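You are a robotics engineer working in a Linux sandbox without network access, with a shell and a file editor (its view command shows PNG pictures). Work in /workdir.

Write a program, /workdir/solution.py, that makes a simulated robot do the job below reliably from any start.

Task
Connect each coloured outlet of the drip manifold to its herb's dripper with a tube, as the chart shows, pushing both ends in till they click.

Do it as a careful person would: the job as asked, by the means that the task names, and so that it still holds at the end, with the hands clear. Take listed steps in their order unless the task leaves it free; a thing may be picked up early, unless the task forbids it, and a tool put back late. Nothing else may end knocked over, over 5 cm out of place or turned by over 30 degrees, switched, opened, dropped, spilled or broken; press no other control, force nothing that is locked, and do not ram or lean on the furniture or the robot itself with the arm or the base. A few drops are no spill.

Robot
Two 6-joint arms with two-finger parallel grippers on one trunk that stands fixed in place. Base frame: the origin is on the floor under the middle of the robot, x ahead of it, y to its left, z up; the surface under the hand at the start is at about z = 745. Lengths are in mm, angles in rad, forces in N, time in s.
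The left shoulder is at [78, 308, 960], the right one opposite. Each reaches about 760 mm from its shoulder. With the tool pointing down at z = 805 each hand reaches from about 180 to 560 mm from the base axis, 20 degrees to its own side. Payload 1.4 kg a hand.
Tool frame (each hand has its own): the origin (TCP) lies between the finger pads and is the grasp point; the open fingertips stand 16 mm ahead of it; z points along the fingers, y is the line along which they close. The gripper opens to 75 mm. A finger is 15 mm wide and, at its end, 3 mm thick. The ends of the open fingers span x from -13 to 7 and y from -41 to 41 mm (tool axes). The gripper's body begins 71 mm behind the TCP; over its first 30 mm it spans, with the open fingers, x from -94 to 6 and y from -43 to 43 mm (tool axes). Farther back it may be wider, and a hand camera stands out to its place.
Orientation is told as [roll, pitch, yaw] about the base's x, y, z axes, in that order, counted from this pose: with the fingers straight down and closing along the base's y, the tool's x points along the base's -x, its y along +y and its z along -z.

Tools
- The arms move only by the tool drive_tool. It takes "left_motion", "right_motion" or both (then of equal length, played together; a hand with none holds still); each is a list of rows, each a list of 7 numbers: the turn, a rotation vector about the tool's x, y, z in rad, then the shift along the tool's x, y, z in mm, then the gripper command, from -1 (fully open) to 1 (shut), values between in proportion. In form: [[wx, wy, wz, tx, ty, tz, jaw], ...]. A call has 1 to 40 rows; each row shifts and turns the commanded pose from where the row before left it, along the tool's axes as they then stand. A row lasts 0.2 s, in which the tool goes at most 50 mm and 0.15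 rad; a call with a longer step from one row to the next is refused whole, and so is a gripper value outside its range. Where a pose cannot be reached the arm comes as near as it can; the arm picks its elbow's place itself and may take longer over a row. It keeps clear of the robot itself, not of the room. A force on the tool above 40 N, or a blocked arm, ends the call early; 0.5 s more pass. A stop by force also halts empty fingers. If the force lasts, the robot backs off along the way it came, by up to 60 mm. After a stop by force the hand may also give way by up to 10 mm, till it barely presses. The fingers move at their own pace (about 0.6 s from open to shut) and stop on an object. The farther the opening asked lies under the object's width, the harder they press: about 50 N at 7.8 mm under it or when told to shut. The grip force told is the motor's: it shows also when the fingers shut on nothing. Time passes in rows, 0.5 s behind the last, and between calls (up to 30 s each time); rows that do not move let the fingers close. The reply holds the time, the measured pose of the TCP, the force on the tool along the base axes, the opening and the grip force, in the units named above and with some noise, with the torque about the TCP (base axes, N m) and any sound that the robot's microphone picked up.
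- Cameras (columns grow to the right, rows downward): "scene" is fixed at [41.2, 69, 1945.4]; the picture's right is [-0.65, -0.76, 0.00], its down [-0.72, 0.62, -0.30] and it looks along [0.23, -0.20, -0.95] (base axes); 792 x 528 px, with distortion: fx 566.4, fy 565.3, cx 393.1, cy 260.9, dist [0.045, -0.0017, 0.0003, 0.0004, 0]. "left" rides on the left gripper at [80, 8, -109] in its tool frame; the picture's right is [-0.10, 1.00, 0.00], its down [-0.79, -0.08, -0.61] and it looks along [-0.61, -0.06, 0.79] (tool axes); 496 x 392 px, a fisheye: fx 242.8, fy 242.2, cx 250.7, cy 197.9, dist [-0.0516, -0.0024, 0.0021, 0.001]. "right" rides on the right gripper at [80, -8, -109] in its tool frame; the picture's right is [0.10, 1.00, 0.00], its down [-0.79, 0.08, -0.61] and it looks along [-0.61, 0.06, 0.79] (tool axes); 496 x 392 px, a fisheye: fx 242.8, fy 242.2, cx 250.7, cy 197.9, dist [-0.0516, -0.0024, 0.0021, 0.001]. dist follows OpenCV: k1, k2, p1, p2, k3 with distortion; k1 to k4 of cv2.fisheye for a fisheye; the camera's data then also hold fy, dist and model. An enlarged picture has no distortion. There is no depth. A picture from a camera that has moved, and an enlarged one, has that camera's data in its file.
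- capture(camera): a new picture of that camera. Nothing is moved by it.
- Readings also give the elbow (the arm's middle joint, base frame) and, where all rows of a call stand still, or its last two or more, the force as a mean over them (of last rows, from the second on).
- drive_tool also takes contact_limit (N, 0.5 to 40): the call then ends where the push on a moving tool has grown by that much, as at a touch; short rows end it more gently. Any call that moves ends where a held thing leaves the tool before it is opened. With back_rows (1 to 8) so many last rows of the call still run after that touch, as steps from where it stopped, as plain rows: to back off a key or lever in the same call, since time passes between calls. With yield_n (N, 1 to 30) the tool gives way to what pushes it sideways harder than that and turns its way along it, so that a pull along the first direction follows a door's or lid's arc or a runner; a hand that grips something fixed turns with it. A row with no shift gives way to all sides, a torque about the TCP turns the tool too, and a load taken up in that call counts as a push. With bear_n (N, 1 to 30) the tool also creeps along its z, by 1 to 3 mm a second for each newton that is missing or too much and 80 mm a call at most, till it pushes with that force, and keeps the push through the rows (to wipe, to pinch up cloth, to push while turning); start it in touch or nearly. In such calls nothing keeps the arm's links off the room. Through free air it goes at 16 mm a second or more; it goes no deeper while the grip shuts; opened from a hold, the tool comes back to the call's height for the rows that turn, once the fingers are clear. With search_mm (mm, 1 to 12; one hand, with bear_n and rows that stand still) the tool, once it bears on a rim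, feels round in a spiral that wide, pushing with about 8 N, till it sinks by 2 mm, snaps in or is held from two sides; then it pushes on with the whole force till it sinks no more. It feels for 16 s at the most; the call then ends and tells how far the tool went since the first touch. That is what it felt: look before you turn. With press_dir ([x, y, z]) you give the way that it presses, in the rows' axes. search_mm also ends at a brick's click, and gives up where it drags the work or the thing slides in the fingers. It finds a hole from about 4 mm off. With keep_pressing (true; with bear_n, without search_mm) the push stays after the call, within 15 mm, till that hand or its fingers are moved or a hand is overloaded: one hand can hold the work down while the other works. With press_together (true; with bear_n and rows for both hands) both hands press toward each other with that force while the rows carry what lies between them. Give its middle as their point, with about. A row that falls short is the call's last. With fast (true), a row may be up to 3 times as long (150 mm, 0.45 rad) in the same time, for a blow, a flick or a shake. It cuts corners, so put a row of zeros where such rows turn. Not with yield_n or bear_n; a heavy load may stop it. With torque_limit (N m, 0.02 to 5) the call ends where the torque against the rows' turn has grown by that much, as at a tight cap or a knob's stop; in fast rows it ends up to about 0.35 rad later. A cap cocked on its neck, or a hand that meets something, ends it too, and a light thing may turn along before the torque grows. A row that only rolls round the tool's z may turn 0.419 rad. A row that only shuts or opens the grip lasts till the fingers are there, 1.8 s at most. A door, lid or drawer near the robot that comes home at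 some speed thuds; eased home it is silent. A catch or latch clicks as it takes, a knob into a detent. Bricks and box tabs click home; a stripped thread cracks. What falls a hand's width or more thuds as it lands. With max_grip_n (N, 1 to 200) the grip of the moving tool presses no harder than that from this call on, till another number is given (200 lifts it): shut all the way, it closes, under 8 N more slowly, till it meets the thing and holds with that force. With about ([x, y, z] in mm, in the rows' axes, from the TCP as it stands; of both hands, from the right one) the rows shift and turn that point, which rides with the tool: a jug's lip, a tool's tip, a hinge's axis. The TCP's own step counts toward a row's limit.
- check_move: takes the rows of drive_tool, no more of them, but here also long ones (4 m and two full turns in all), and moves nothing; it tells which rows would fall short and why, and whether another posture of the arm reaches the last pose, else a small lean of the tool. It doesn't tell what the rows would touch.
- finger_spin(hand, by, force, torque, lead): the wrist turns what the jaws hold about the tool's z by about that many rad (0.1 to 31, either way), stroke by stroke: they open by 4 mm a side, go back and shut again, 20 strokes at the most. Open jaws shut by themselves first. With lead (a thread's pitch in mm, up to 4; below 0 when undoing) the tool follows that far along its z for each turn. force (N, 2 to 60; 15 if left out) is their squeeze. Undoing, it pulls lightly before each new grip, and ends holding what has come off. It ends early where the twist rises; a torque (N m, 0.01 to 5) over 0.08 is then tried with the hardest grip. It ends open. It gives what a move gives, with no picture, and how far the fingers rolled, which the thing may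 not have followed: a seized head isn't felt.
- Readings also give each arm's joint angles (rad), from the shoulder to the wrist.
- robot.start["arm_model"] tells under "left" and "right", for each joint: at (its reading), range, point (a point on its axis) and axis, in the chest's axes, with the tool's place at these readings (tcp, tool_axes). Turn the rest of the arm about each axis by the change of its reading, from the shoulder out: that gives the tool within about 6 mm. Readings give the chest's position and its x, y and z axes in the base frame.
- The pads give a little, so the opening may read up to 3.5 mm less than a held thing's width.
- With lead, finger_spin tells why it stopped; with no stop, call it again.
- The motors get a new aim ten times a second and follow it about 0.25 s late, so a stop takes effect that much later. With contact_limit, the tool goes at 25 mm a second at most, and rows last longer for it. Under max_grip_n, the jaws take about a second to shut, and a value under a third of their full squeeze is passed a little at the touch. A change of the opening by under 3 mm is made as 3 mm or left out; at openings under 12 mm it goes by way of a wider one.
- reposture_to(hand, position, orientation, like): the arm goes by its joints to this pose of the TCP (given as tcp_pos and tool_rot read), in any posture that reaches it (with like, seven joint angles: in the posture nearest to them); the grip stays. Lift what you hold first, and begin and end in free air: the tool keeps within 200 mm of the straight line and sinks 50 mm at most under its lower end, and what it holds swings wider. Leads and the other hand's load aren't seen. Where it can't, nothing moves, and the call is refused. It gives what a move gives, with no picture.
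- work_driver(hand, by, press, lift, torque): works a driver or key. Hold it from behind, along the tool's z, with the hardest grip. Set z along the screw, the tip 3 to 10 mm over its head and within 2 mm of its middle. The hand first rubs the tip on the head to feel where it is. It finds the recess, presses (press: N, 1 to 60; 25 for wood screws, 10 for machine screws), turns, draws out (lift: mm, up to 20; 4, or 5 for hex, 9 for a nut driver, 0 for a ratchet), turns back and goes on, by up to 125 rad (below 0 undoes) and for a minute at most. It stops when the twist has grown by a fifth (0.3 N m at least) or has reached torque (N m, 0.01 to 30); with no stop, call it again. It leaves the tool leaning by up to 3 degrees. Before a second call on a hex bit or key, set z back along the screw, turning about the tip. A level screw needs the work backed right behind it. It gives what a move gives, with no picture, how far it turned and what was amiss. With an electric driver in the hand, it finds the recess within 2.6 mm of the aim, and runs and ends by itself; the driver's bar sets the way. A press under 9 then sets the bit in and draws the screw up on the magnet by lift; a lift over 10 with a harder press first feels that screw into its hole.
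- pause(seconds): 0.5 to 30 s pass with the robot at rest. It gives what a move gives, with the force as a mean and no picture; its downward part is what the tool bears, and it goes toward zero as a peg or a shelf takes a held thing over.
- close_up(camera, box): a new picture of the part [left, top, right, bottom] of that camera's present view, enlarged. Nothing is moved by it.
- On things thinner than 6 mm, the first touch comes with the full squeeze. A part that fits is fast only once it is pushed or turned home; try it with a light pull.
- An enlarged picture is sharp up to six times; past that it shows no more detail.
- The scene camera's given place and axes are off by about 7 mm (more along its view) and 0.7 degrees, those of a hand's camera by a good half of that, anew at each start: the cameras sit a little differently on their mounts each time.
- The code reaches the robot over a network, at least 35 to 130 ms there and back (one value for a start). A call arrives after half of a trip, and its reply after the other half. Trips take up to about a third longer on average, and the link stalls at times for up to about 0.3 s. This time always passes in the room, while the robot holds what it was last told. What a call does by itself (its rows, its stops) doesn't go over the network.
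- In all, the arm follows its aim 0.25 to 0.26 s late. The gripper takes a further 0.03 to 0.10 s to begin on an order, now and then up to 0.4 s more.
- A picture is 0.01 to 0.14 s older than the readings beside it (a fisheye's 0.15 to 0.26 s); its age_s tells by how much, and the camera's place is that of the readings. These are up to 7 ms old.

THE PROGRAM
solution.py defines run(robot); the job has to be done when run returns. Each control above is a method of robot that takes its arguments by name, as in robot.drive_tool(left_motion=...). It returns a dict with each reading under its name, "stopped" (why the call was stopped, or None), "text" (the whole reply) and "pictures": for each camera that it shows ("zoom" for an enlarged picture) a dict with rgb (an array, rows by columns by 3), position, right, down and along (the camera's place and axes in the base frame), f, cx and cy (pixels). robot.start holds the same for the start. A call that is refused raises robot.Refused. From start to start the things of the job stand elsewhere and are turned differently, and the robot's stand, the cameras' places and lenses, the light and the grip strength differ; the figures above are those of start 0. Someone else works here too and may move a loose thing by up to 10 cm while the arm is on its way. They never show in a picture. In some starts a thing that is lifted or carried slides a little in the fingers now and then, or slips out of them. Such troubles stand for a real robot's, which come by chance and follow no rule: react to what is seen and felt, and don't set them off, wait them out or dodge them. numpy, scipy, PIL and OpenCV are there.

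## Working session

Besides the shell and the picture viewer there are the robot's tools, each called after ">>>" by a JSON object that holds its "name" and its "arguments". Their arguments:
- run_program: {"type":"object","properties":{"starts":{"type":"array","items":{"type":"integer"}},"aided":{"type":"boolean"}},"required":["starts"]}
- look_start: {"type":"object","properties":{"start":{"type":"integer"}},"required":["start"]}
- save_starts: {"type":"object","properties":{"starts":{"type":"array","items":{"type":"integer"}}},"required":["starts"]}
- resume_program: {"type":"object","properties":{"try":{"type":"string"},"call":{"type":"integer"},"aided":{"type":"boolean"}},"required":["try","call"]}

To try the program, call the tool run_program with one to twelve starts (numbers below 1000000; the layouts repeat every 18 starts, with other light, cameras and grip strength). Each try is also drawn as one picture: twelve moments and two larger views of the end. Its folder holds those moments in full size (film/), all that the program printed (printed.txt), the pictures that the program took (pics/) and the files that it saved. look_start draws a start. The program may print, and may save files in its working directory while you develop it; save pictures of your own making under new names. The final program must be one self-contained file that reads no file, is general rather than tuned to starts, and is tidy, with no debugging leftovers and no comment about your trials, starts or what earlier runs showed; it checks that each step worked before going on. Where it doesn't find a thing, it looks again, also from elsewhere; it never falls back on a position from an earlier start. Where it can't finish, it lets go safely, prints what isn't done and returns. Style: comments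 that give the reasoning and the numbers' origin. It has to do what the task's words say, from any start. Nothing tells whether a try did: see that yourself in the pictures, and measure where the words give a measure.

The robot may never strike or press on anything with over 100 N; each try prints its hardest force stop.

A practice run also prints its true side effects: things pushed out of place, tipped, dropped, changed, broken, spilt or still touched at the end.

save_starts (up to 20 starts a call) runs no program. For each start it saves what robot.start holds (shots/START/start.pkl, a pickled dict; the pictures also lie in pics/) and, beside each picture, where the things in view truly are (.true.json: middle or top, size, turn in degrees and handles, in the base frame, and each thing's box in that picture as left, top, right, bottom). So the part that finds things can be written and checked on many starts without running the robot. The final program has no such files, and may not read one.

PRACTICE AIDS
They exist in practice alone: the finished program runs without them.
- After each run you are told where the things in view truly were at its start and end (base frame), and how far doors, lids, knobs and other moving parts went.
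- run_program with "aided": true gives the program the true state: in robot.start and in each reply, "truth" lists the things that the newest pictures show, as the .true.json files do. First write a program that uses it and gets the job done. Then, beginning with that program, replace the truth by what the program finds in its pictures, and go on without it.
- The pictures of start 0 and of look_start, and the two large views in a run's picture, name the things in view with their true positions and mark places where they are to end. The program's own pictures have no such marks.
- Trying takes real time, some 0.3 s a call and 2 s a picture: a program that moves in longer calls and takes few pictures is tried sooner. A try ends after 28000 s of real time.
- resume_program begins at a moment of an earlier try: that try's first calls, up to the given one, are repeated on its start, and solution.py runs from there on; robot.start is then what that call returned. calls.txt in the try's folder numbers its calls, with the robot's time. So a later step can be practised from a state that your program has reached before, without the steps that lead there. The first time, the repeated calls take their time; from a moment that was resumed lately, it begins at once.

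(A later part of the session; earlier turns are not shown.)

```bash
cd /workdir; cat src/h_plan.py
```

```text
# ---------------------------------------------------------------- choosing grasps

GRASP_SLANT = 72 * DEG      # with less, the palm meets the table or the tube's arch
PUSH_SLANT = 29 * DEG       # with less, the palm kinks the tube; with more, the push bends the soft wrist
MOST_SLANT = 42 * DEG
PUSHES = (15., 22., 29., 35.)      # the tightest fit takes about 25 N, friction some more; the arm stops at 40 N
HELD_WIDTH = 13.
TUBE_SPAN = 320.            # between the faces of a loose tube's connectors
# A tube that is plugged in at one end arches over and comes down about this far away, its free connector leaning
# so far from the vertical (outlet, dripper).
SPAN, LANDING_TILT = (250., 228.), (56 * DEG, 42 * DEG)
DETOUR = 1.5                # the cost of plugging an end into a borrowed socket first
FRONT = -92.                # the table's edge lies 110 mm or more before the manifold
AZIMUTHS = np.arange(-180, 180, 5) * DEG

Grasp = namedtuple('Grasp', 'R opening back')           # back: how far behind the connector's face the pads close
Stand = namedtuple('Stand', 'socket yaw azimuth')       # azimuth: where the tube leads from the hand


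def cheapest(options, *stages):
    """Of options (cost, choice), the one that costs least with each stage's cost added. Later stages are the dearer
    ones to reckon and are skipped where an option has lost already."""
    best = (np.inf, None)
    for cost, choice in sorted(options, key=lambda option: option[0]):
        for stage in stages:
            cost += stage(choice) if cost < best[0] else 0
        if cost < best[0]:
            best = cost, choice
    return best


def grasp_pose(connector, grasp):
    """The tool pose of this grasp, as low as the table lets the fingertips get."""
    pose = Pose(connector([0, 0, -grasp.back]) - grasp.R @ PINCH, grasp.R)
    return raised(pose, max(0., TABLE - pose(hand_shape(grasp.opening)[0])[:, 2].min()))


def shallowness(connector, grasp):
    """How far the table keeps the middle of the pads above the connector's axis."""
    return grasp_pose(connector, grasp)(PINCH)[2] - connector([0, 0, -grasp.back])[2]


def cheapest_grasp(room, arm, connector, options):
    """Options are (cost, (roll, twist, slant, opening, back)). The hand may be rolled about the connector's axis,
    and twisted about its own: closing turns the connector into line."""
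    @functools.lru_cache
    def build(option):
        roll, twist, slant, opening, back = option
        R = rot(connector.z * roll) @ tool_axes(azimuth_of(-connector.z), slant - tilt_of(connector)) @ rot(UP * twist)
        return Grasp(R, opening, back), grasp_pose(connector, Grasp(R, opening, back))

    def in_view(option):      # the base plate must not hide the connector, nor must it be seen end-on
        sight = np.linspace(build(option)[1](arm.mount.t), connector(TIP), 24)
        off_end = angle_between(sight[1] - sight[0], connector.z)
        return tightness(body_distance(sight).min(), 3, 15) + 2 * tightness(off_end, 0.4, 0.8)

    cost, option = cheapest(options, lambda o: 0 if arm.margin(build(o)[1]) > 0 else np.inf,
                            lambda o: 3 * tightness(-shallowness(connector, build(o)[0]), -10, -3), in_view,
                            lambda o: room.cost(arm, build(o)[1], o[3]),
                            lambda o: 0.1 * room.cost(arm, build(o)[1], HELD_WIDTH),      # the fingers can shut
                            lambda o: 0.3 * room.posture_cost(arm, arm.joints_for(raised(build(o)[1], 45))))
    return cost, option and build(option)[0]


def awkwardness(tilt, roll, twist, opening):
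    """A roll lifts one finger off a connector that lies flat; a twisted hand needs a wider opening."""
    return (roll * np.sin(tilt) ** 3 / (22 * DEG)) ** 2 + (roll / (80 * DEG)) ** 2 + (twist / (20 * DEG)) ** 2 \
        + (0.3 + abs(twist) / (15 * DEG)) * (opening < 30)


def best_grasp(room, arm, connector, coarse=False):
    """The least cost at which this arm can take the connector for plugging, and the grasp for that."""
    tilt = tilt_of(connector)
    rolls = np.arange(-60, 61, 30 if coarse else 15) * DEG
    twists = [0.] if coarse else np.array([0, -14, 14, -28, 28]) * DEG
    slants = [s for s in np.arange(28, 93, 8) * DEG if -30 * DEG < s - tilt < 40 * DEG]
    # It ends up farther out when it is turned into line, and when it lies so flat that only the pads' ends hold it.
    back = lambda twist: OVERHANG - abs(twist) / (14 * DEG) - np.interp(tilt / DEG, [60, 85], [0, 2])
    options = [(awkwardness(tilt, roll, twist, opening) + ((slant - GRASP_SLANT) / (25 * DEG)) ** 2,
                (roll, twist, slant, opening, back(twist)))
               for roll, twist, slant, opening in itertools.product(rolls, twists, slants, (34., 23.))]
    best = cheapest_grasp(room, arm, connector, [option for option in options if option[0] < 4])
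    return best if best[0] < 4.5 else (np.inf, None)


def any_grasp(room, arm, connector):
    """Like best_grasp, but just for moving the connector to a better place: at any slant, either way round, and if
    need be by the tube behind it."""
    tilt = tilt_of(connector)
    options = [(awkwardness(tilt, roll, twist, opening) + (lean / (40 * DEG)) ** 2 + about / 6 + (back > BODY_LENGTH),
                (roll, twist + about, tilt + lean, opening, back))
               for roll, twist, about, lean, opening, back in itertools.product(
                   np.arange(-45, 46, 15) * DEG, np.array([0, -20, 20, -35, 35]) * DEG, (0, np.pi),
                   np.arange(-72, 49, 12) * DEG, (34., 23.), (13., 48.)) if abs(lean) < 50 * DEG]
    return cheapest_grasp(room, arm, connector, [option for option in options if option[0] < 6])


def holds_well(held, slack=0.):
    """Once pivoted, the face has to clear the fingertips (10 mm) while the pads hold more than the tapered tail."""
    overhang = overhang_of(held) + offset_of(held) * np.sin(slant_of(held) - PUSH_SLANT)
    return 12.5 - 0.5 * slack < overhang < 20.5 + slack and -4 - slack < offset_of(held) < 5 + slack


# ---------------------------------------------------------------- choosing how to stand at a socket

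def plug_pose(top, yaw, held, height=-SPIGOT_LENGTH):
    """The tool pose that holds the connector upright with its tip this high over a socket's top."""
    R = tool_axes(yaw, slant_of(held))
    R = turn_onto(R @ held.z, -UP) @ R
    return Pose(top + UP * height - R @ held(TIP), R)


def pushing_cost(room, arm, socket, pose, force, at):
    """The cost of a pose at a socket. The command leads it by the joints' give and has to be allowed as well, and so
    has the pose from which the hand comes down. A stretched arm is soft and rubs hard in its joints."""
    cost = room.cost(arm, pose, 26., socket)
    if cost < np.inf:
        q = arm.joints_for(pose)
        cost += 0.5 * room.posture_cost(arm, q + arm.bracing(q, force, at))
        cost += 0.3 * room.posture_cost(arm, arm.joints_for(raised(pose, 26)))
        cost += (max(norm((pose.t - arm.kin.base)[:2]) - 480, 0) / 70) ** 2
    return cost


def best_plugging(room, arm, stands, slant=None):
    """Of stands (cost, stand), the one in which a connector is best pushed home: cost, stand and slant.

    Unless the slant is given, it is still to be set by pivoting, which ends some degrees off.
    """
    def push(choice, off=0.):
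        stand, held = choice[0], held_as(choice[1] + off)
        pose = plug_pose(room.calibration.rig()(SOCKETS[stand.socket]), stand.yaw, held)
        return pushing_cost(room, arm, stand.socket, pose, -UP * PUSHES[-2], held(TIP))

    slants = PUSH_SLANT + np.array([0, 6, -8, -16, -25, -35]) * DEG if slant is None else [slant]
    offs = [lambda choice, off=off: 0.2 * min(push(choice, off * DEG), 3.) for off in (7, -7) if slant is None]
    own = lambda s: (max(s - PUSH_SLANT, 0) / (12 * DEG)) ** 2 \
        + (min(s - PUSH_SLANT, 0) / (20 * DEG)) ** 2 * (slant is None)
    cost, choice = cheapest([(cost + own(s), (stand, s)) for cost, stand in stands for s in slants], push, *offs)
    return cost, *(choice or (None, None))


def best_pivoting(room, arm, stands, slant, wanted):
    """Of stands (cost, stand), the one in which a connector is best pivoted to the wanted slant: cost, stand and
    the hand's lean. The spigot should start about 40 degrees off the vertical at most, or it may jam."""
    def pivot(choice, ahead, height):
        (socket, yaw, _), R = choice[0], tool_axes(choice[0].yaw, choice[1])
        pose = Pose(room.calibration.rig()(SOCKETS[socket]) + way * ahead * heading(yaw) + height * UP - R @ PINCH, R)
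        return 0.7 * pushing_cost(room, arm, socket, pose, -7 * way * heading(yaw), PINCH)

    way = np.sign(slant - wanted)
    liked = float(np.clip(slant - 40 * DEG, wanted, 45 * DEG)) if way > 0 else wanted
    options = [(cost + (change / (10 * DEG)) ** 2, (stand, liked + change))
               for cost, stand in stands for change in np.array([0, 6, -6, 12, -12]) * DEG]
    # The pads begin the swing 32 mm beside the socket's middle and end it 9 mm beside it.
    cost, choice = cheapest(options, lambda choice: pivot(choice, 9, 21), lambda choice: pivot(choice, 32, 15))
    return cost, *(choice or (None, None))


def tube_needed(room, first, socket, yaw):
    """How much tube it takes from the plug at first to a hand at the socket; from 265 mm on it is taut.

    The tube leaves the fingers about 70 mm from the socket on the palm's side, and bends with a radius of about 18 mm.
    """
    back = room.calibration.rig().R @ (SOCKETS[first] - SOCKETS[socket])
    ahead, aside = back @ heading(yaw) - 70, abs(back @ heading(yaw + np.pi / 2)) - 18
    return 30 + np.hypot(np.hypot(ahead, aside), back[2]) + 18 * np.arctan2(max(aside, 0), ahead)


def tethered_stands(room, first, socket):
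    """Stands for the free end of a tube that is plugged in at first. The tube leaves the hand on the palm's side;
    with the palm turned from the plug, it has to go round the hand."""
    back = azimuth_of(room.calibration.rig().R @ (SOCKETS[first] - SOCKETS[socket]))
    tautness = lambda yaw: 2 * tightness(-tube_needed(room, first, socket, yaw), -262, -205)
    return [((turn / (100 * DEG)) ** 4 + 0.2 * (turn / (80 * DEG)) ** 2 + tautness(back + turn),
             Stand(socket, back + turn, back)) for turn in np.arange(-140, 141, 10) * DEG]


def tethered_stations(room, first):
    """Stands for pivoting such a free end at any free socket. In a light grip, the tube should neither be bent
    sharply nor drag over an arch."""
    stations = []
    for socket in room.free_sockets():
        line = np.linspace(SOCKETS[first], SOCKETS[socket], 10)
        cost = 2.5 * tightness(norm(line[-1] - line[0]), 60, 125) + 0.7 * (chord_distance(line, room.arches).min() < 12)
        stations += [(cost + own + 0.5 * ((stand.yaw - stand.azimuth) / (60 * DEG)) ** 2, stand)
                     for own, stand in tethered_stands(room, first, socket)[::2]]
    return stations


def finishing_cost(room, arm, first, second):
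    """What it costs this arm to pivot the free end of the tube at first and to plug it in at second."""
    cost = best_plugging(room, arm, tethered_stands(room, first, second))[0]
    if cost < np.inf:
        cost += best_pivoting(room, arm, tethered_stations(room, first), GRASP_SLANT, PUSH_SLANT)[0]
    return cost


def pulling_stands(room, socket, azimuth):
    """Stands for pulling out a plug whose tube leads toward the azimuth. An arch that passes near the socket may get
    between the open fingers."""
    risk = 4 * tightness(chord_distance(SOCKETS[socket], room.arches)[0], 0, 110)
    return [(risk + (turn / (35 * DEG)) ** 2, Stand(socket, azimuth + turn, azimuth))
            for turn in np.arange(-70, 71, 10) * DEG]


def partner(pair, socket):
    return sum(pair) - socket


def best_shift(room, arms, pair, kept, borrowed):
    """How to move a tube's end from a borrowed socket to its own: cost, arm, the stand to pull in, and the slant.

    A plug stands upright, so it can be taken at just the slant that its own socket asks for.
    """
    def shift(arm):
        cost, _, slant = best_plugging(room, arm, tethered_stands(room, kept, partner(pair, kept)))
        pull, stand, _ = best_plugging(room, arm, pulls, slant) if cost < np.inf else (np.inf, None, None)
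        return cost + pull, arm, stand, slant

    room = room.with_tube(pair, kept)
    pulls = pulling_stands(room, borrowed, azimuth_of(room.calibration.rig().R @ (SOCKETS[kept] - SOCKETS[borrowed])))
    return min(map(shift, arms), key=lambda option: option[0])


def onward_costs(room, arms, pair, first):
    """For each arm that may hold the free end of the tube at first: the cost of all that is left to do, and the
    socket which that end goes to."""
    def detour(second):      # a short arch may topple, and one that lies across others is in the hand's way
        line = np.linspace(SOCKETS[first], SOCKETS[second], 10)
        span, crosses = norm(line[-1] - line[0]), chord_distance(line, room.arches).min() < 12
        cost = DETOUR + 3 * tightness(span, 60, 125) + 1.5 * crosses
        return cost + best_shift(room, arms, pair, second, first)[0] if span < 260 else np.inf

    room = room.with_tube(pair, first)
    seconds = [(0., partner(pair, first))] if first in pair else [(detour(second), second) for second in pair]
    return {arm: cheapest(seconds, lambda second: finishing_cost(room, arm, first, second)) for arm in arms}


# ---------------------------------------------------------------- choosing where a tube comes to lie

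def flat_at(point, azimuth):
    """A connector lying on the table with its tube toward the azimuth."""
    return placed([point[0], point[1], TABLE + BODY_RADIUS], -heading(azimuth))


def landing(room, socket, azimuth):
    """How the free connector comes to rest when the tube is laid from this socket toward the azimuth."""
    tilt = LANDING_TILT[socket >= COUNT]
    axis = np.sin(tilt) * heading(azimuth) - np.cos(tilt) * UP
    face = room.calibration.rig()(SOCKETS[socket]) + SPAN[socket >= COUNT] * heading(azimuth)
    return placed([face[0], face[1], TABLE + resting_height(axis)], axis)


def is_clear(room, connector, by=0.):
    points = room.calibration.rig().inverse()(connector([TIP, TAIL / 2, TAIL * 1.4]))
    return rig_distance(points, room.filled).min() > by


def lands_freely(room, connector):
    """On bare table, between its edge and the planter's back."""
    return FRONT < room.calibration.rig().inverse()(connector(TIP))[0] < 228 and is_clear(room, connector, 8)


def landing_costs(room, arms, pair, first):
    """For each of the azimuths in which the free end may lie: the cost of taking it there and of all that follows."""
    onward = [(cost, arm) for arm, (cost, _) in onward_costs(room, arms, pair, first).items()]
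    room, least = room.with_tube(pair, first), min(cost for cost, _ in onward)
    costs = np.full(len(AZIMUTHS), least + 9)      # from a bad place it can be had only by way of more handling
    for i, azimuth in enumerate(AZIMUTHS):
        free_end = landing(room, first, azimuth)
        if least < np.inf and lands_freely(room, free_end):
            costs[i] = min(costs[i], cheapest(onward, lambda arm: best_grasp(room, arm, free_end, coarse=True)[0])[0])
    return costs


def laying_costs(room, socket):
    """For each of the azimuths: the cost of setting a hanging end down that way and drawing the tube to the socket.

    That line should lead away from the arches, or the hand drags one along, and end on bare table.
    """
    costs = []
    for azimuth in AZIMUTHS:
        line = SOCKETS[socket] + np.outer(np.arange(0, 301, 30), room.calibration.rig().R.T @ heading(azimuth))
        clear = chord_distance(line, room.arches)
        dragging, over_edge = max(min(clear[0], 75) + 15 - clear[1:].min(), 0), max(FRONT - line[-1, 0], 0)
        on_rig, behind_rig = rig_distance(line[-1:] * [1, 1, 0] + 20 * UP, ())[0] < 0, line[-1, 0] > 250
        costs.append((dragging / 15) ** 2 + (over_edge / 25) ** 2 + 1.5 * on_rig + 3 * behind_rig)
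    return np.array(costs)


def with_laying_reach(room, arm, stands):
    """The stands with what it costs this arm to reach out till the hanging end, 120 mm from the hand, is set down."""
    def cost(socket, yaw, azimuth):
        out = (room.calibration.rig()(SOCKETS[socket]) + 290 * heading(azimuth) - 120 * heading(yaw) - arm.kin.base)[:2]
        roll = abs(wrap(yaw - azimuth_of(out)))
        return 3 * tightness(-norm(out), -660, -530) + 2 * tightness(-roll, -150 * DEG, -105 * DEG)
    return [(own + cost(*stand), stand) for own, stand in stands if cost(*stand) < np.inf]


def trailing_stands(socket, costs_at):
    """For each yaw, the stand with the best azimuth for a loose tube; costs_at(turns) gives each azimuth's cost."""
    stands = []
    for yaw in AZIMUTHS[::2]:
        turns = wrap(yaw - AZIMUTHS)
        costs = costs_at(turns) + (turns / (50 * DEG)) ** 2 + np.where(np.abs(turns) > 66 * DEG, np.inf, 0)
        stands.append((float(costs.min()), Stand(socket, yaw, AZIMUTHS[costs.argmin()])))
    return stands


def loose_stations(room, arm):
    """Stands for pivoting a loose tube's connector at any free socket."""
    stations = []
    for socket in room.free_sockets():
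        laying = laying_costs(room, socket)
        stations += [option for option in trailing_stands(socket, lambda turns: laying)[::2] if option[0] < 4]
    return with_laying_reach(room, arm, stations)


def starting_stands(room, socket, landings):
    """Stands for a tube's first end, each behind the cost of what follows from it (landings, by azimuth)."""
    def costs_at(turns):
        # The tube's stiffness draws the free end about a third of the way to the hand's yaw, give or take 8 degrees.
        misses = wrap(AZIMUTHS - (AZIMUTHS + 0.35 * turns)[:, None]) / (8 * DEG + 0.05 * np.abs(turns)[:, None])
        shares = np.exp(-0.5 * misses ** 2)
        return laying + shares @ np.minimum(landings, 1e3) / shares.sum(1)

    laying = laying_costs(room, socket)
    return [option for option in trailing_stands(socket, costs_at) if option[0] < 100]


def starting_cost(room, arm, stands):
    """What it costs this arm to pivot a loose tube's connector, to plug it in one of these stands, and all the rest."""
    return best_plugging(room, arm, with_laying_reach(room, arm, stands))[0] \
        + best_pivoting(room, arm, loose_stations(room, arm), GRASP_SLANT, PUSH_SLANT)[0]


def leaving_slant(held):
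    """The slant with which the tube leaves the hand: where the connector's is small, the palm turns it aside."""
    slant = slant_of(held)
    return slant if slant < -25 * DEG else max(slant, 55 * DEG)


def release_pose(bed, held, turn, lean):
    """The tool pose that holds the connector just over the bed, with the tube leading the same way."""
    R = tool_axes(azimuth_of(-bed.z) + turn + np.pi * (leaving_slant(held) < 0), lean)
    lowest = min((R @ held(TIP))[2], (R @ held(TAIL))[2], (R @ held.t)[2] - BODY_RADIUS, (R @ PINCH)[2] - 10)
    return Pose([*(bed.t - R @ held.t)[:2], TABLE + 4 - lowest], R)


def best_release(room, arm, held, beds, *stages):
    """Of beds (cost, connector pose), the one in which the held connector is best let go, and the tool pose for it."""
    options = [(cost + (turn / (30 * DEG)) ** 2 + ((abs(slant_of(held) - lean) - tilt_of(bed)) / (50 * DEG)) ** 2,
                (bed, release_pose(bed, held, turn, lean)))
               for (cost, bed), turn, lean in itertools.product(beds, np.array([0, -25, 25, -50, 50]) * DEG,
                                                                np.array([-25, -10, 10, 30]) * DEG)]
    return cheapest(options, lambda choice: room.cost(arm, choice[1], 30.), *stages)[1] or (None, None)


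def best_bed(room, arm, arms, held, others):
    """Where to put down a loose tube so that one of its ends can be taken well: the bed of the held end and the
    tool pose to let go in."""
    rig, beds, near_ends = room.calibration.rig(), [], {}
    for x, y, side, azimuth in itertools.product((-50, 0, 50), (320, 370, 420), (-1, 1), np.arange(-80, 81, 20) * DEG):
        near = flat_at(rig([x, side * y, 0]), azimuth)
        far = flat_at(near.t + TUBE_SPAN * heading(azimuth), azimuth + np.pi)
        tube = rig.inverse()(np.linspace(near.t, far.t, 11))
        cost = (azimuth / (60 * DEG)) ** 2 + sum(norm(c.t - near.t) < 45 for c in others) \
            + tightness(rig_distance(tube, room.filled).min(), -30, 20) + max(0., np.abs(tube[:, 1]).max() - 480) / 50
        for bed, doubt in ((near, 0), (far, 1)):      # the end that hangs comes down less surely
            beds.append((cost + doubt + norm(bed.t - arm.pose.t) / 400, bed))
            near_ends[bed] = near
    taking = functools.lru_cache(lambda near: min(best_grasp(room, other, near, coarse=True)[0] for other in arms))
    beds = [bed for bed in beds if bed[0] < 8]
    return best_release(room, arm, held, beds, lambda choice: taking(near_ends[choice[0]]))
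```

```bash
cd /workdir; cat src/i_steps.py; cat src/j_plug.py
```

```text
# ---------------------------------------------------------------- travelling, looking and taking

CLEAR_HEIGHT = TABLE + 250      # over the arches of plugged tubes


class Handling:
    """Travelling, looking, and taking and putting down connectors."""

    def __init__(self, robot):
        self.robot, self.arms = robot, [Arm(robot, hand) for hand in HANDS]
        self.room, self.working = None, None
        self.loose = []          # connectors of loose tubes, as last seen
        self.held = None         # the connector in the working hand, in tool axes
        self.attempt = None      # the tool pose that is to be avoided for a while if the present step fails

    @property
    def rig(self):
        return self.room.calibration.rig()

    def note_failure(self):
        self.room.failures += [self.attempt] if self.attempt else []
        self.attempt = None

    def above(self, arm, pose, height):
        """The pose lifted to about this height. As far as the arm needs it, the fingers tip outward, and failing that
        the pose stays lower or comes nearer."""
        q, out = arm.joints_for(pose), unit((pose(WRIST) - arm.kin.base) * [1, 1, 0])
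        least = 0.06 if q is None else np.clip(arm.kin.margin(q) - 0.01, 0.02, 0.06)
        options = itertools.product(np.arange(0, 73, 6) * DEG, range(0, 181, 30), (0, 30, 60, 100, -30))
        for tip, lower, nearer in sorted(options, key=lambda o: o[0] / (65 * DEG) + o[1] / 30 + abs(o[2]) / 28):
            place = [*(pose.t - nearer * out)[:2], max(height - lower, pose.t[2])]
            high = Pose(place, rot(cross(out, UP) * tip) @ pose.R)
            if arm.margin(high) > least and self.room.posture_cost(arm, arm.joints_for(high)) < 1.5:
                return high
        return pose

    def lift(self, arm, by):
        arm.move(self.above(arm, arm.pose, arm.pose.t[2] + by), speed=15, free=False)

    def travel(self, arm, goal, height=CLEAR_HEIGHT):
        """Up, over and down to the goal. The other arm is parked first."""
        if self.working not in (None, arm):
            self.park(self.working)
        self.working = arm
        near = norm((goal.t - arm.pose.t)[:2]) < 60 and norm(rotvec(goal.R.T @ arm.pose.R)) < 0.8
        arm.move(*([] if near else [self.above(arm, arm.pose, height), self.above(arm, goal, height)]), goal)

    def park(self, arm):
        arm.move(self.above(arm, arm.pose, CLEAR_HEIGHT), Pose(*arm.kin.pose(PARKED)))
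        self.working = None

    def look_at(self, target, yaw, distance=260., arm=None):
        """An arm and its picture of this place from near this yaw. The picture also refreshes the calibration."""
        likeliest = arm or self.arms[int(target[1] < 0)]
        turns, leans, poses = np.arange(-100, 101, 20) * DEG, np.arange(-20, 41, 10) * DEG, []
        for turn, lean, more in itertools.product(turns, leans, (0, 50)):
            R = tool_axes(yaw + turn, lean)      # the target shows beside the fingers
            poses.append(((turn / (60 * DEG)) ** 2 + ((lean + 10 * DEG) / (35 * DEG)) ** 2 + more / 100,
                          Pose(target - R @ (likeliest.mount.t + (distance + more) * unit([-0.2, 0, 1])), R)))
        for arm in sorted(self.arms, key=lambda other: other is not likeliest):
            in_view = lambda pose: 3 * (body_distance(np.linspace(pose(arm.mount.t), target, 24)).min() < 5)
            pose = cheapest(poses, lambda pose: self.room.cost(arm, pose, 75., spare=12), in_view)[1]
            if pose:
                arm.jaw = JAW_OPEN
                self.travel(arm, pose)
                view = arm.look()
                arm.sight_rig(view)
                note('zone', view, rig=self.rig)  #dbg
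                return arm, view
        raise Trouble('there is no pose to look from')

    def connectors_in(self, arm, view, wanted):
        """The connectors in this picture that are not plugged in; wanted tests a rough position beforehand."""
        plugs, fits = [placed(self.rig(SOCKETS[i]), -UP) for i in self.room.filled], []
        for spot in teal_spots(view):
            at_spot = lambda c: norm(view.project(middle_of(c)) - spot) < 7 * view.pixels_per_mm(c.t)
            if any(map(at_spot, plugs + distinct(view, fits))):
                continue
            connector, merit = connector_on_table(view, spot)
            if wanted(connector.t) and merit > 0.15:
                zoom = arm.look_closely(middle_of(connector), 45)
                new = [(c, merit) for c, merit in fits_in(zoom, arm.hides())
                       if merit > 0.45 and zoom.shows(c([TIP, TAIL])).all()]
                fits += [(lowered(view, c) if is_clear(self.room, c) else c, merit) for c, merit in new]
                note('zoom', zoom, conns=distinct(zoom, new))  #dbg
        return distinct(view, fits, plugs)

    def see_resting(self, arm, connector):
        """A close look at a connector that should still be about where it was."""
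        view = arm.look_closely(connector([TIP, TAIL]), 22)
        change = lambda c: norm(c.t - connector.t) / 100 + min(angle_between(c.z, connector.z) / 3, 0.3)
        found, merit = max(fits_in(view, arm.hides(), [connector]), key=lambda fit: fit[1] - change(fit[0]))
        note('rest', view, conn=found, tool=arm.pose, w=arm.width); print(f'  rest q {merit:.2f} tilt {tilt_of(found) / DEG:.0f} az {azimuth_of(found.z) / DEG:.0f}', self.rig.inverse()(found([0, 0, -10])), self.robot.near(found.t))  #dbg
        is_plug = any(norm(found.t - self.rig(SOCKETS[i])) < 12 and tilt_of(found) < 25 * DEG for i in self.room.filled)
        if merit < 0.3 or norm(found.t - connector.t) > 45 or is_plug:
            raise Trouble('the connector is not where it was seen')
        return found

    def see_held(self, arm, guesses, top=None):
        """Looks how the connector sits in the hand. Returns the picture, which also shows a socket's top if given."""
        if arm.width < 9:
            raise Trouble('the connector is not in the hand')
        points = (arm.pose @ guesses[0])([TIP, TAIL])
        view = arm.look_closely(points if top is None else np.vstack([points, top, top - UP * 14]), 9)
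        # A socket's hole looks just like the tip, so the tip counts only while it is seen well beside that.
        with_tip = top is None or angle_between(points[0] - view.position, top - view.position) > 3.5 * DEG
        held, quality = fit_held(view, arm.pose, guesses, arm.hides(), with_tip)
        c = arm.pose @ held; print(f'  held slant {slant_of(held) / DEG:.1f} lat {held.z[1] / DEG:.1f} face', held.t, f'over {overhang_of(held):.1f} q {quality:.2f} tilt {tilt_of(c) / DEG:.1f} w {arm.width}', self.robot.near(c.t))  #dbg
        if top is None or quality < 0.3: note('held', view, conn=c, tool=arm.pose, w=arm.width)  #dbg
        if quality < 0.25 and top is None:
            raise Trouble('the connector cannot be seen in the hand')
        self.held = held if quality > 0.3 else guesses[0]      # at a socket, another tube may cover it
        return view

    def reach_for(self, arm, connector, grasp):
        """Brings the open fingers down around a connector. The hand may nudge the tube on the way, so it looks again.

        A connector that lies flat is only held well if the fingertips press on the table.
        """
        lead = np.zeros(3)
        for lift in (12, 5, 5):
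            pose = grasp_pose(connector, grasp)
            arm.settle(raised(pose, lift), 1.5)
            down = Pose(pose.t + lead - UP, pose.R)
            arm.move(down, down, speed=8, free=False, force=-UP * 3. * (shallowness(connector, grasp) > 0.1), at=PINCH)
            lead += 0.7 * np.clip(pose(PINCH) - arm.pose(PINCH), -4, 4) * [1, 1, 0]
            connector = self.see_resting(arm, connector)
            miss = grasp_pose(connector, grasp)(PINCH) - arm.pose(PINCH)
            print(f'  miss {miss @ connector.z:.1f}', miss @ pose.R, arm.force)  #dbg
            if abs(miss @ connector.z) < 2 + 6 * (grasp.back > BODY_LENGTH) and norm(miss) < 4.5 + grasp.back / 16:
                break
        if norm(miss) > 8 + grasp.back / 16:
            raise Trouble('the hand does not get down to the connector')
        return connector

    def take(self, arm, connector, for_plugging=True, is_meant=None):
        """Picks up a connector that was seen a moment ago; unless it is for plugging, any hold will do.

        is_meant tests, from close by, that it is the right one.
        """
        grasp = None
        for height in (60., 22.):
            grasp = (best_grasp if for_plugging else any_grasp)(self.room, arm, connector)[1] or grasp
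            if grasp is None:
                raise Trouble('the connector cannot be reached')
            h = Pose(0 * UP, grasp.R).inverse() @ connector; print(f'  grasp slant {slant_of(h) / DEG:.0f} twist {h.z[1] / DEG:.0f} roll {grasp.R[2, 1] / DEG:.0f} lean {lean_of(grasp.R) / DEG:.0f} open {grasp.opening:.0f} back {grasp.back:.0f}')  #dbg
            self.attempt, arm.jaw = grasp_pose(connector, grasp), jaw_for(grasp.opening)
            self.travel(arm, self.above(arm, self.attempt, self.attempt.t[2] + height))
            connector = self.see_resting(arm, connector)
            if is_meant and not is_meant(connector):
                self.loose.append(connector)
                raise Trouble('this connector belongs to another tube')
        for slack in range(3):
            connector = self.reach_for(arm, connector, grasp)
            seen = arm.pose.inverse() @ connector
            guesses = [held_as(slant_of(seen) + off * DEG, overhang_of(seen)) for off in (0, 10, -10)]
            arm.grip(JAW_SHUT, max_grip_n=200 if grasp.back < BODY_LENGTH else 25)
            self.held = guesses[0]
            if for_plugging and abs(arm.width - HELD_WIDTH) < 2:      # else a tube lies between pad and connector
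                self.see_held(arm, guesses)
            fitting = abs(arm.width - HELD_WIDTH) < 2 and (holds_well(self.held, slack) or not for_plugging)
            if fitting or (grasp.back > BODY_LENGTH and 1.5 < arm.width < 7):
                self.attempt = None
                return self.lift(arm, 35)
            say('  REGRASP', arm.width, self.robot.n)  #dbg
            self.held = None
            arm.grip(jaw_for(grasp.opening))
            connector = self.see_resting(arm, connector)
        raise Trouble('the fingers get no good hold')

    def let_go(self, arm):
        self.held = None
        arm.grip(jaw_for(26))
        self.lift(arm, 60)

    def lower_toward(self, arm, goal, azimuth, reach):
        """Carries a loose tube to the goal so that it trails from there toward the azimuth.

        The hanging end is set down up to reach mm away, a bit too far, and drawn in: that leaves the tube straight.
        The tube has to leave the hand well off the vertical meanwhile, or it may flop to any side.
        """
        slant, leaving = abs(slant_of(self.held)) / DEG, -held_as(leaving_slant(self.held)).z
        R = goal.R @ rot(EY * max(0., lean_of(goal.R) - max(leaving_slant(self.held) - 55 * DEG, 0)))
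        # So far the hanging end is out and down from the hand; a part of the tube lies between the fingers.
        hangs_out, hangs_down = np.interp(slant, [30, 75], [100, 150]), np.interp(slant, [20, 75], [210, 250])
        options = []
        for out in np.arange(reach, 100, -20):
            most = np.arccos(np.clip((FRONT - self.rig.inverse()(goal.t)[0]) / out, -1, 1))      # stays over the table
            toward = heading(np.clip(wrap(azimuth), -most, most))
            spot = np.array([*(goal.t + out * toward)[:2], TABLE + hangs_down - 40])
            far = Pose(spot, R)
            for _ in range(3):
                far = self.above(arm, Pose(spot - hangs_out * unit(far.R @ leaving * [1, 1, 0]), R), spot[2] + 60)
            launch = far.R @ leaving * [1, 1, 0]
            miss = norm((far.t + hangs_out * unit(launch) - spot)[:2])
            cost = (reach - out) / 60 + miss / 25 + 2 * (norm(launch) < 0.4)
            options.append((cost, far))
            if cost < (reach - out) / 60 + 0.2:
                break
        far = cheapest(options, lambda pose: 0.1 * self.room.posture_cost(arm, arm.joints_for(pose)))[1] \
            or self.above(arm, Pose(goal.t, R), TABLE + hangs_down)
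        way = self.rig.inverse()(np.linspace(arm.pose.t, far.t, 12))
        height = TABLE + hangs_down + (230 if chord_distance(way, self.room.arches).min() < 110 else 90)
        say(f'  lower out {out:.0f} height {height - TABLE:.0f} far', self.rig.inverse()(far.t), f'launch {norm(launch):.2f} {azimuth_of(launch) / DEG:.0f}')  #dbg
        arm.move(self.above(arm, arm.pose, height), self.above(arm, far, height), speed=30)
        arm.move(far, speed=15)
        self.robot.pause(seconds=1.)      # the tube stops swinging
        self.robot.hanging(arm)  #dbg
        halfway = Pose(goal.t + 0.4 * (far.t - goal.t) * [1, 1, 0], R)
        arm.move(self.above(arm, halfway, goal.t[2] + 65), raised(goal, 15), goal, speed=20)

    def swing(self, arm, first, goal):
        """Carries the free end of a tube that is plugged in at first to the goal, over the arches.

        The higher the hand goes, the nearer it has to stay to the plug, or the tube would pull on that.
        """
        anchor = self.rig(SOCKETS[first] + UP * BODY_LENGTH)

        def aloft(pose, within, height):
            out = (pose.t - anchor) * [1, 1, 0]
            nearer = Pose(pose.t - unit(out) * max(0., norm(out) - within), pose.R)
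            return self.above(arm, nearer if arm.margin(nearer) > 0.02 else pose, anchor[2] + height)

        way = self.rig.inverse()(np.linspace(arm.pose.t, goal.t, 12))
        within, height = (115, 170) if chord_distance(way, self.room.arches).min() < 30 else (150, 120)
        # From the table the hand rises straight at first, past the planter's rim.
        rising = lambda pose: [self.above(arm, pose, TABLE + 105)] if pose.t[2] < TABLE + 80 else []
        climb = lambda pose: [*rising(pose), aloft(pose, 185, 85), aloft(pose, within, height)]
        arm.move(*climb(arm.pose), *climb(goal)[::-1], speed=25)
        arm.move(goal, speed=18)


# ---------------------------------------------------------------- plugging

# Turning a connector takes a push of about 0.4 times the grip, and up to 3 N more against the tube. At a push as
# high as the grip it slides out instead, so the grip must not be too light.
LIGHT_GRIP, FIRST_PUSH, MOST_PUSH = 10, 3., 10.5
WATCH = False  #dbg


class Plugging(Handling):
    """Pivoting a held connector, pushing it home, and pulling one out again."""

    def __init__(self, robot):
        super().__init__(robot)
        self.pair = None       # the outlet and the dripper that are being connected
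        self.stand = None      # where the held connector has been carried

    def see_both(self, arm, socket, top, guesses=None):
        """Looks at the held connector and the socket in one picture, so that the camera's errors cancel. Returns
< truncated lines 253-289 >
...5)
        elif first is None:
            self.lower_toward(arm, side, stand.azimuth, 300 - (side.t - goal.t) @ heading(stand.azimuth))
        else:
            self.swing(arm, first, side)
        if side is not goal:
            arm.move(raised(side, -6), raised(goal, -6), goal, speed=12)
        self.robot.film()  #dbg

    # ------------------------------------------------------------ setting the connector upright

    def pivot(self, arm, top, lean, wanted, depth):
        """Turns the connector between the pads toward the wanted slant. Returns the socket's top and the last push.

        With a light grip, the spigot's tip is held against the socket's side, at least depth mm under its top, while
        the hand swings over it. The pads' friction is unknown, so the push grows by what each step has fallen short.
        """
        held, way = self.held, np.sign(slant_of(self.held) - wanted)
        ahead, R = way * heading(self.stand.yaw), tool_axes(self.stand.yaw, lean)
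        hinge, lever = held([0, 0, -overhang_of(held)]), overhang_of(held) + SPIGOT_LENGTH
        rest = top + ahead * (SOCKET_SIZES[self.stand.socket][0] + 1.5)

        def at_tilt(tilt):      # while the connector leans, its face leaves room for the tip to lie deeper
            deep = depth + np.interp(tilt / DEG, [-10, 35], [0, 3])
            return rest - deep * UP + lever * (np.sin(tilt) * ahead + np.cos(tilt) * UP)

        tilt = way * (slant_of(held) - lean)
        last = max(way * (wanted - lean) - 4 * DEG, -18 * DEG)      # it springs back by about 4 degrees
        start = Pose(at_tilt(tilt) + 4 * ahead - R @ hinge, R)
        arm.move(raised(start, 14), speed=15)
        arm.settle(start, 1.8, speed=8)
        arm.grip(JAW_SHUT, max_grip_n=LIGHT_GRIP)
        push, drift = FIRST_PUSH, np.zeros(3)
        for _ in range(12):
            aim = at_tilt(max(tilt - 14 * DEG, last))
            aim[2] = (aim + at_tilt(tilt))[2] / 2      # rising ahead of the turn would lift the tip over the rim
            arm.move(Pose(aim - drift - R @ hinge, R), speed=6, force=-push * ahead, at=hinge)
            short = (arm.pose(hinge) - aim) @ ahead
            tilt = np.arcsin(np.clip((arm.pose(hinge) - rest) @ ahead / lever, -1, 1))
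            drift = np.clip(drift + 0.6 * (arm.pose(hinge) - at_tilt(tilt)), -5, 5)
            print(f'  pivot push {push:.1f} short {short:.1f} tilt {tilt / DEG:.0f}/{last / DEG:.0f} off', (arm.pose(hinge) - at_tilt(tilt)) @ tool_axes(self.stand.yaw) * [-1, 1, -1], f'give {arm.give(ahead, hinge):.1f}', self.robot.grip)  #dbg
            if WATCH: self.watch(arm, top)  #dbg
            if tilt < last + 3 * DEG or push >= MOST_PUSH:      # a harder push only shifts the connector in the pads
                break
            push = float(np.clip(push + short / arm.give(ahead, hinge), 0, MOST_PUSH))
        arm.grip(JAW_SHUT, max_grip_n=200)
        arm.move(Pose(arm.pose.t + 3 * ahead, R), Pose(arm.pose.t + 3 * ahead + 14 * UP, R), speed=10, free=False)
        turned = [held_as(lean + way * (tilt + more * DEG)) for more in (4, 18)]
        turned = [Pose(hinge + overhang_of(held) * guess.z, guess.R) for guess in turned]
        return self.see_both(arm, self.stand.socket, top, turned + [held] if push > 1.5 else [held] + turned), push

    def straighten(self, arm, stations, first, wanted, suits):
        """Takes the connector to the best of these stations and pivots it there till its slant suits."""
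        _, stand, lean = best_pivoting(self.room, arm, stations, slant_of(self.held), wanted)
        if stand is None:
            raise Trouble('there is no socket to pivot the connector at')
        R, way = tool_axes(stand.yaw, lean), np.sign(slant_of(self.held) - wanted)
        beside = self.rig(SOCKETS[stand.socket]) + 18 * way * heading(stand.yaw) + 14 * UP
        self.carry(arm, stand, Pose(beside - R @ self.held(TIP), R), first)
        top, depth, aim = self.find_top(arm, stand.socket), 5.5, wanted
        for done in range(3):
            before = slant_of(self.held)
            top, push = self.pivot(arm, top, lean, aim, depth)
            if suits(slant_of(self.held), 2 + 1.5 * done):
                return
            unmoved = abs(slant_of(self.held) - before) < 5 * DEG
            depth += 1.5 * (unmoved and push < 2)      # the tip has passed over the socket
            # The pads give before the connector slips, so a small correction has to aim beyond.
            aim = wanted + np.clip(wanted - slant_of(self.held), -5 * DEG, 5 * DEG) * (1 + unmoved)
            lean = best_pivoting(self.room, arm, [(0, stand)], slant_of(self.held), wanted)[2]
            if lean is None or not holds_well(self.held, 3.5) or (unmoved and push >= MOST_PUSH):
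                break
        raise Trouble('the connector does not turn in the fingers')

    # ------------------------------------------------------------ pushing it home

    def touch(self, arm, point):
        """Sets the tip down at this point, and only then lets it push lightly: in free air, the push's lead would
        take it aside."""
        arm.settle(plug_pose(point, self.stand.yaw, self.held, 3.), 1., speed=10)
        down = plug_pose(point, self.stand.yaw, self.held, -4.)
        arm.move(down, down, down, speed=4, force=-UP * 6., at=self.held(TIP))

    def top_at_level(self, arm, top, level):
        """The socket's top by a new picture, given its height, or None if the picture does not bear that out.

        A picture tells little along its line of sight; here the height tells that.
        """
        before, seen = self.held, self.see_both(arm, self.stand.socket, top)
        ray = unit(top - self.room.calibration.camera(arm, arm.q).t)
        own_ray = arm.pose.R.T @ ray
        self.held = Pose(self.held.t - own_ray * ((self.held(TIP) - before(TIP)) @ own_ray), self.held.R)
        tip = (arm.pose @ self.held)(TIP)
        found = seen + ray * (level + (tip - arm.pose(before(TIP)))[2] - seen[2]) / ray[2]
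        print('  touch: top-tip', (found - tip) @ tool_axes(self.stand.yaw) * [-1, 1, -1], 'moved', found - top, self.robot.near(tip))  #dbg
        return found if norm(found - tip) < 11 and norm(found - top) < 9 else None

    def enter(self, arm, top, clicks):
        """Sets the spigot into the hole, where it sinks by 4 mm before the seal holds it back.

        The tip first touches the flat top beside the hole. That gives the height to tell the sinking by.
        """
        tip, level, yaw = self.held(TIP), None, self.stand.yaw
        sunk = lambda: level - arm.pose(tip)[2]
        for turn in range(8):
            beside = level is None
            self.touch(arm, top + beside * 6 * heading(yaw + (-1) ** turn * np.pi / 2))
            level = arm.pose(tip)[2] if beside else max(level, arm.pose(tip)[2] - 0.5)
            for stirred in (False, True):
                print(f'  entry drop {sunk():.1f}', self.robot.near(arm.pose(tip)))  #dbg
                if arm.clicks > clicks or 2.5 < sunk() < 7:
                    return
                found = self.top_at_level(arm, top, level + arm.pose.R[2] @ (self.held(TIP) - tip))
                top = top if found is None else found
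                miss = (top - (arm.pose @ self.held)(TIP)) * [1, 1, 0]
                if found is None or beside or norm(miss) > 3.5:
                    break
                if stirred and norm(miss) < 2 and sunk() > 0.7 + 0.3 * norm(miss):
                    return
                if not stirred:      # friction holds the tip on the hole's edge unless the push leans toward the hole
                    leans = azimuth_of(miss) + np.array([0, 60, 120, 180, 240, 300, 0]) * DEG
                    pushes = [2.5 * heading(a) - 4 * UP for a in leans] + [-6 * UP]
                    arm.stir(plug_pose(top, yaw, self.held, -2.), pushes, tip)
            arm.move(raised(arm.pose, 15 if found is None else 5), speed=10, free=False)
            if found is None or sunk() > 7 or (beside and abs(miss @ heading(yaw + np.pi / 2)) < 3):
                top, level = self.see_both(arm, self.stand.socket, top), None
            self.check_hold()
        raise Trouble('the spigot does not find the hole')

    def check_hold(self):
        """The hand's lean was chosen for the connector's slant, so that must not have changed."""
        if not holds_well(self.held, 3.5) or abs(slant_of(self.held) - lean_of(self.attempt.R)) > 10 * DEG:
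            raise Trouble('the connector has moved in the fingers')

    def press(self, arm, force, rock=0.):
        """Pushes the spigot down where it stands, with the hand rocked about the tip by so many degrees."""
        tip = self.held(TIP)
        upright = plug_pose(arm.pose(tip), self.stand.yaw, self.held, 0.)
        rocked = upright.nudged(np.r_[0, 0, 0, -rock * DEG * upright.R[:, 1]], arm.pose(tip))
        arm.move(rocked, speed=10, force=-UP * force, at=tip)
        print('  press', force, rock, arm.force, arm.pose(tip), self.robot.near(arm.pose.t))  #dbg

    def push_home(self, arm, clicks):
        """Pushes harder and harder till the click, and then once more, as that comes up to 2 mm before the bottom.

        A picture tells the slant to about 5 degrees only, and a spigot that stands askew jams. So the harder pushes
        are also tried with the hand rocked either way.
        """
        entered, tip, rock = arm.pose, self.held(TIP), 0
        pushes = [(force, rock) for force in PUSHES for rock in ((0, 5, -5) if force > 25 else (0,))]
        with contextlib.suppress(Trouble):      # the click's jolt may set off the force stop
            while pushes and arm.clicks == clicks:
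                force, rock = pushes.pop(0)
                self.press(arm, force, rock)
        if arm.clicks > clicks:
            self.room.tubes[self.pair].add(self.stand.socket)
        with contextlib.suppress(Trouble):
            if arm.clicks > clicks and arm.pose(tip)[2] < entered(tip)[2] + 1:
                self.press(arm, PUSHES[1], rock)
        # Before the fingers open, the push is taken off; the connector has gone in by 6 mm at most.
        arm.move(raised(entered, max(arm.pose.t[2] - entered.t[2], -6)), speed=12, force=-UP * 1., at=tip)
        if arm.clicks == clicks:
            raise Trouble('the connector does not click')

    def plug(self, arm):
        """From a little above the socket to the click; then the hand lets go and backs off."""
        top, clicks = self.find_top(arm, self.stand.socket), arm.clicks
        self.check_hold()
        arm.move(plug_pose(top, self.stand.yaw, self.held, 7.), speed=15)
        top = self.see_both(arm, self.stand.socket, top)
        self.check_hold()
        self.enter(arm, top, clicks)
        self.push_home(arm, clicks)
        self.see_both(arm, self.stand.socket, top); say(f'  plugged {self.stand.socket} n={self.robot.n} t={self.robot.t}')  #dbg
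        self.room.failures, self.attempt = [], None
        self.let_go(arm)

    def install(self, arm, stands, first=None):
        """Sets the held connector upright and plugs it in one of these stands. As long as it sits well in the hand,
        a failure is met with another station or yaw."""
        stations = loose_stations(self.room, arm) if first is None else tethered_stations(self.room, first)
        stands = with_laying_reach(self.room, arm, stands) if first is None else stands
        self.stand = None
        for tries_left in range(4)[::-1]:
            try:
                least, stand, wanted = best_plugging(self.room, arm, stands)
                if stand is None:
                    raise Trouble('the socket cannot be reached')

                def suits(slant, leeway):      # each pivot kinks the tube a little and shifts the connector in the pads
                    leeway += 3 * (abs(slant - wanted) < 8 * DEG)
                    return slant < MOST_SLANT and best_plugging(self.room, arm, stands, slant)[0] < least + leeway

                if not suits(slant_of(self.held), 2):
                    self.straighten(arm, [(cost + 0.4, station) for cost, station in stations]
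                                    + [(0 if first is None else 0.5, stand)], first, wanted, suits)
                staying = [(cost + 0.3 * (stand != self.stand), stand) for cost, stand in stands]
                stand = best_plugging(self.room, arm, staying, slant_of(self.held))[1]
                self.carry(arm, stand, plug_pose(self.rig(SOCKETS[stand.socket]), stand.yaw, self.held, 16.), first)
                return self.plug(arm)
            except Trouble as trouble:
                say('  AGAIN', trouble, self.robot.n); self.robot.film()  #dbg
                if not tries_left or not self.attempt or self.stand.socket in self.room.filled or arm.width < 9:
                    raise
            self.note_failure()
            arm.grip(JAW_SHUT, max_grip_n=200)
            self.lift(arm, 35)
            self.see_held(arm, [self.held])
            if not holds_well(self.held, 3.5) or slant_of(self.held) > 100 * DEG:
                raise Trouble('the connector has slid in the fingers')

    def unplug(self, arm, stand, slant):
        """Pulls the connector out of a socket, with a pull that grows till it comes.

        Open fingers gather the connector's own tube, but near an arch they may gather that as well.
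        """
        others = [ends for ends in self.room.arches if stand.socket not in ends]
        crowded = chord_distance(SOCKETS[stand.socket], others)[0] < 100
        held, arm.jaw = held_as(slant), jaw_for(26 if crowded else 40)
        self.attempt = plug_pose(self.rig(SOCKETS[stand.socket]), stand.yaw, held)
        self.travel(arm, raised(self.attempt, 50))
        pose = plug_pose((arm.sight_rig(arm.look()) or self.rig)(SOCKETS[stand.socket]), stand.yaw, held)
        arm.settle(pose, 1.5, speed=10)
        arm.grip(JAW_SHUT, max_grip_n=200)
        view = self.see_held(arm, [held])
        if not holds_well(self.held, 2.) or abs(arm.width - HELD_WIDTH) > 2:
            raise Trouble('the fingers get no good hold')
        if crowded and len(self.room.failures) < 3 and is_overlaid(view, arm.pose @ self.held):
            raise Trouble('another tube runs between the fingers')
        pose, pops = arm.pose, arm.pops
        try:
            for force in (8., *PUSHES):
                if arm.pops == pops and arm.pose.t[2] < pose.t[2] + 0.3 * force + 8:
                    arm.move(raised(pose, 4), speed=10, force=UP * force, at=self.held(TIP))
        finally:
            if arm.pops > pops or arm.pose.t[2] > pose.t[2] + 18:
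                self.room.empty(stand.socket)
            arm.pops = pops      # this one was meant
        if stand.socket in self.room.filled:
            arm.move(pose, speed=10, free=False)
            self.let_go(arm)
            raise Trouble('the connector does not come out')
        arm.move(raised(pose, 35), speed=15, free=False)
        self.see_held(arm, [self.held])
```

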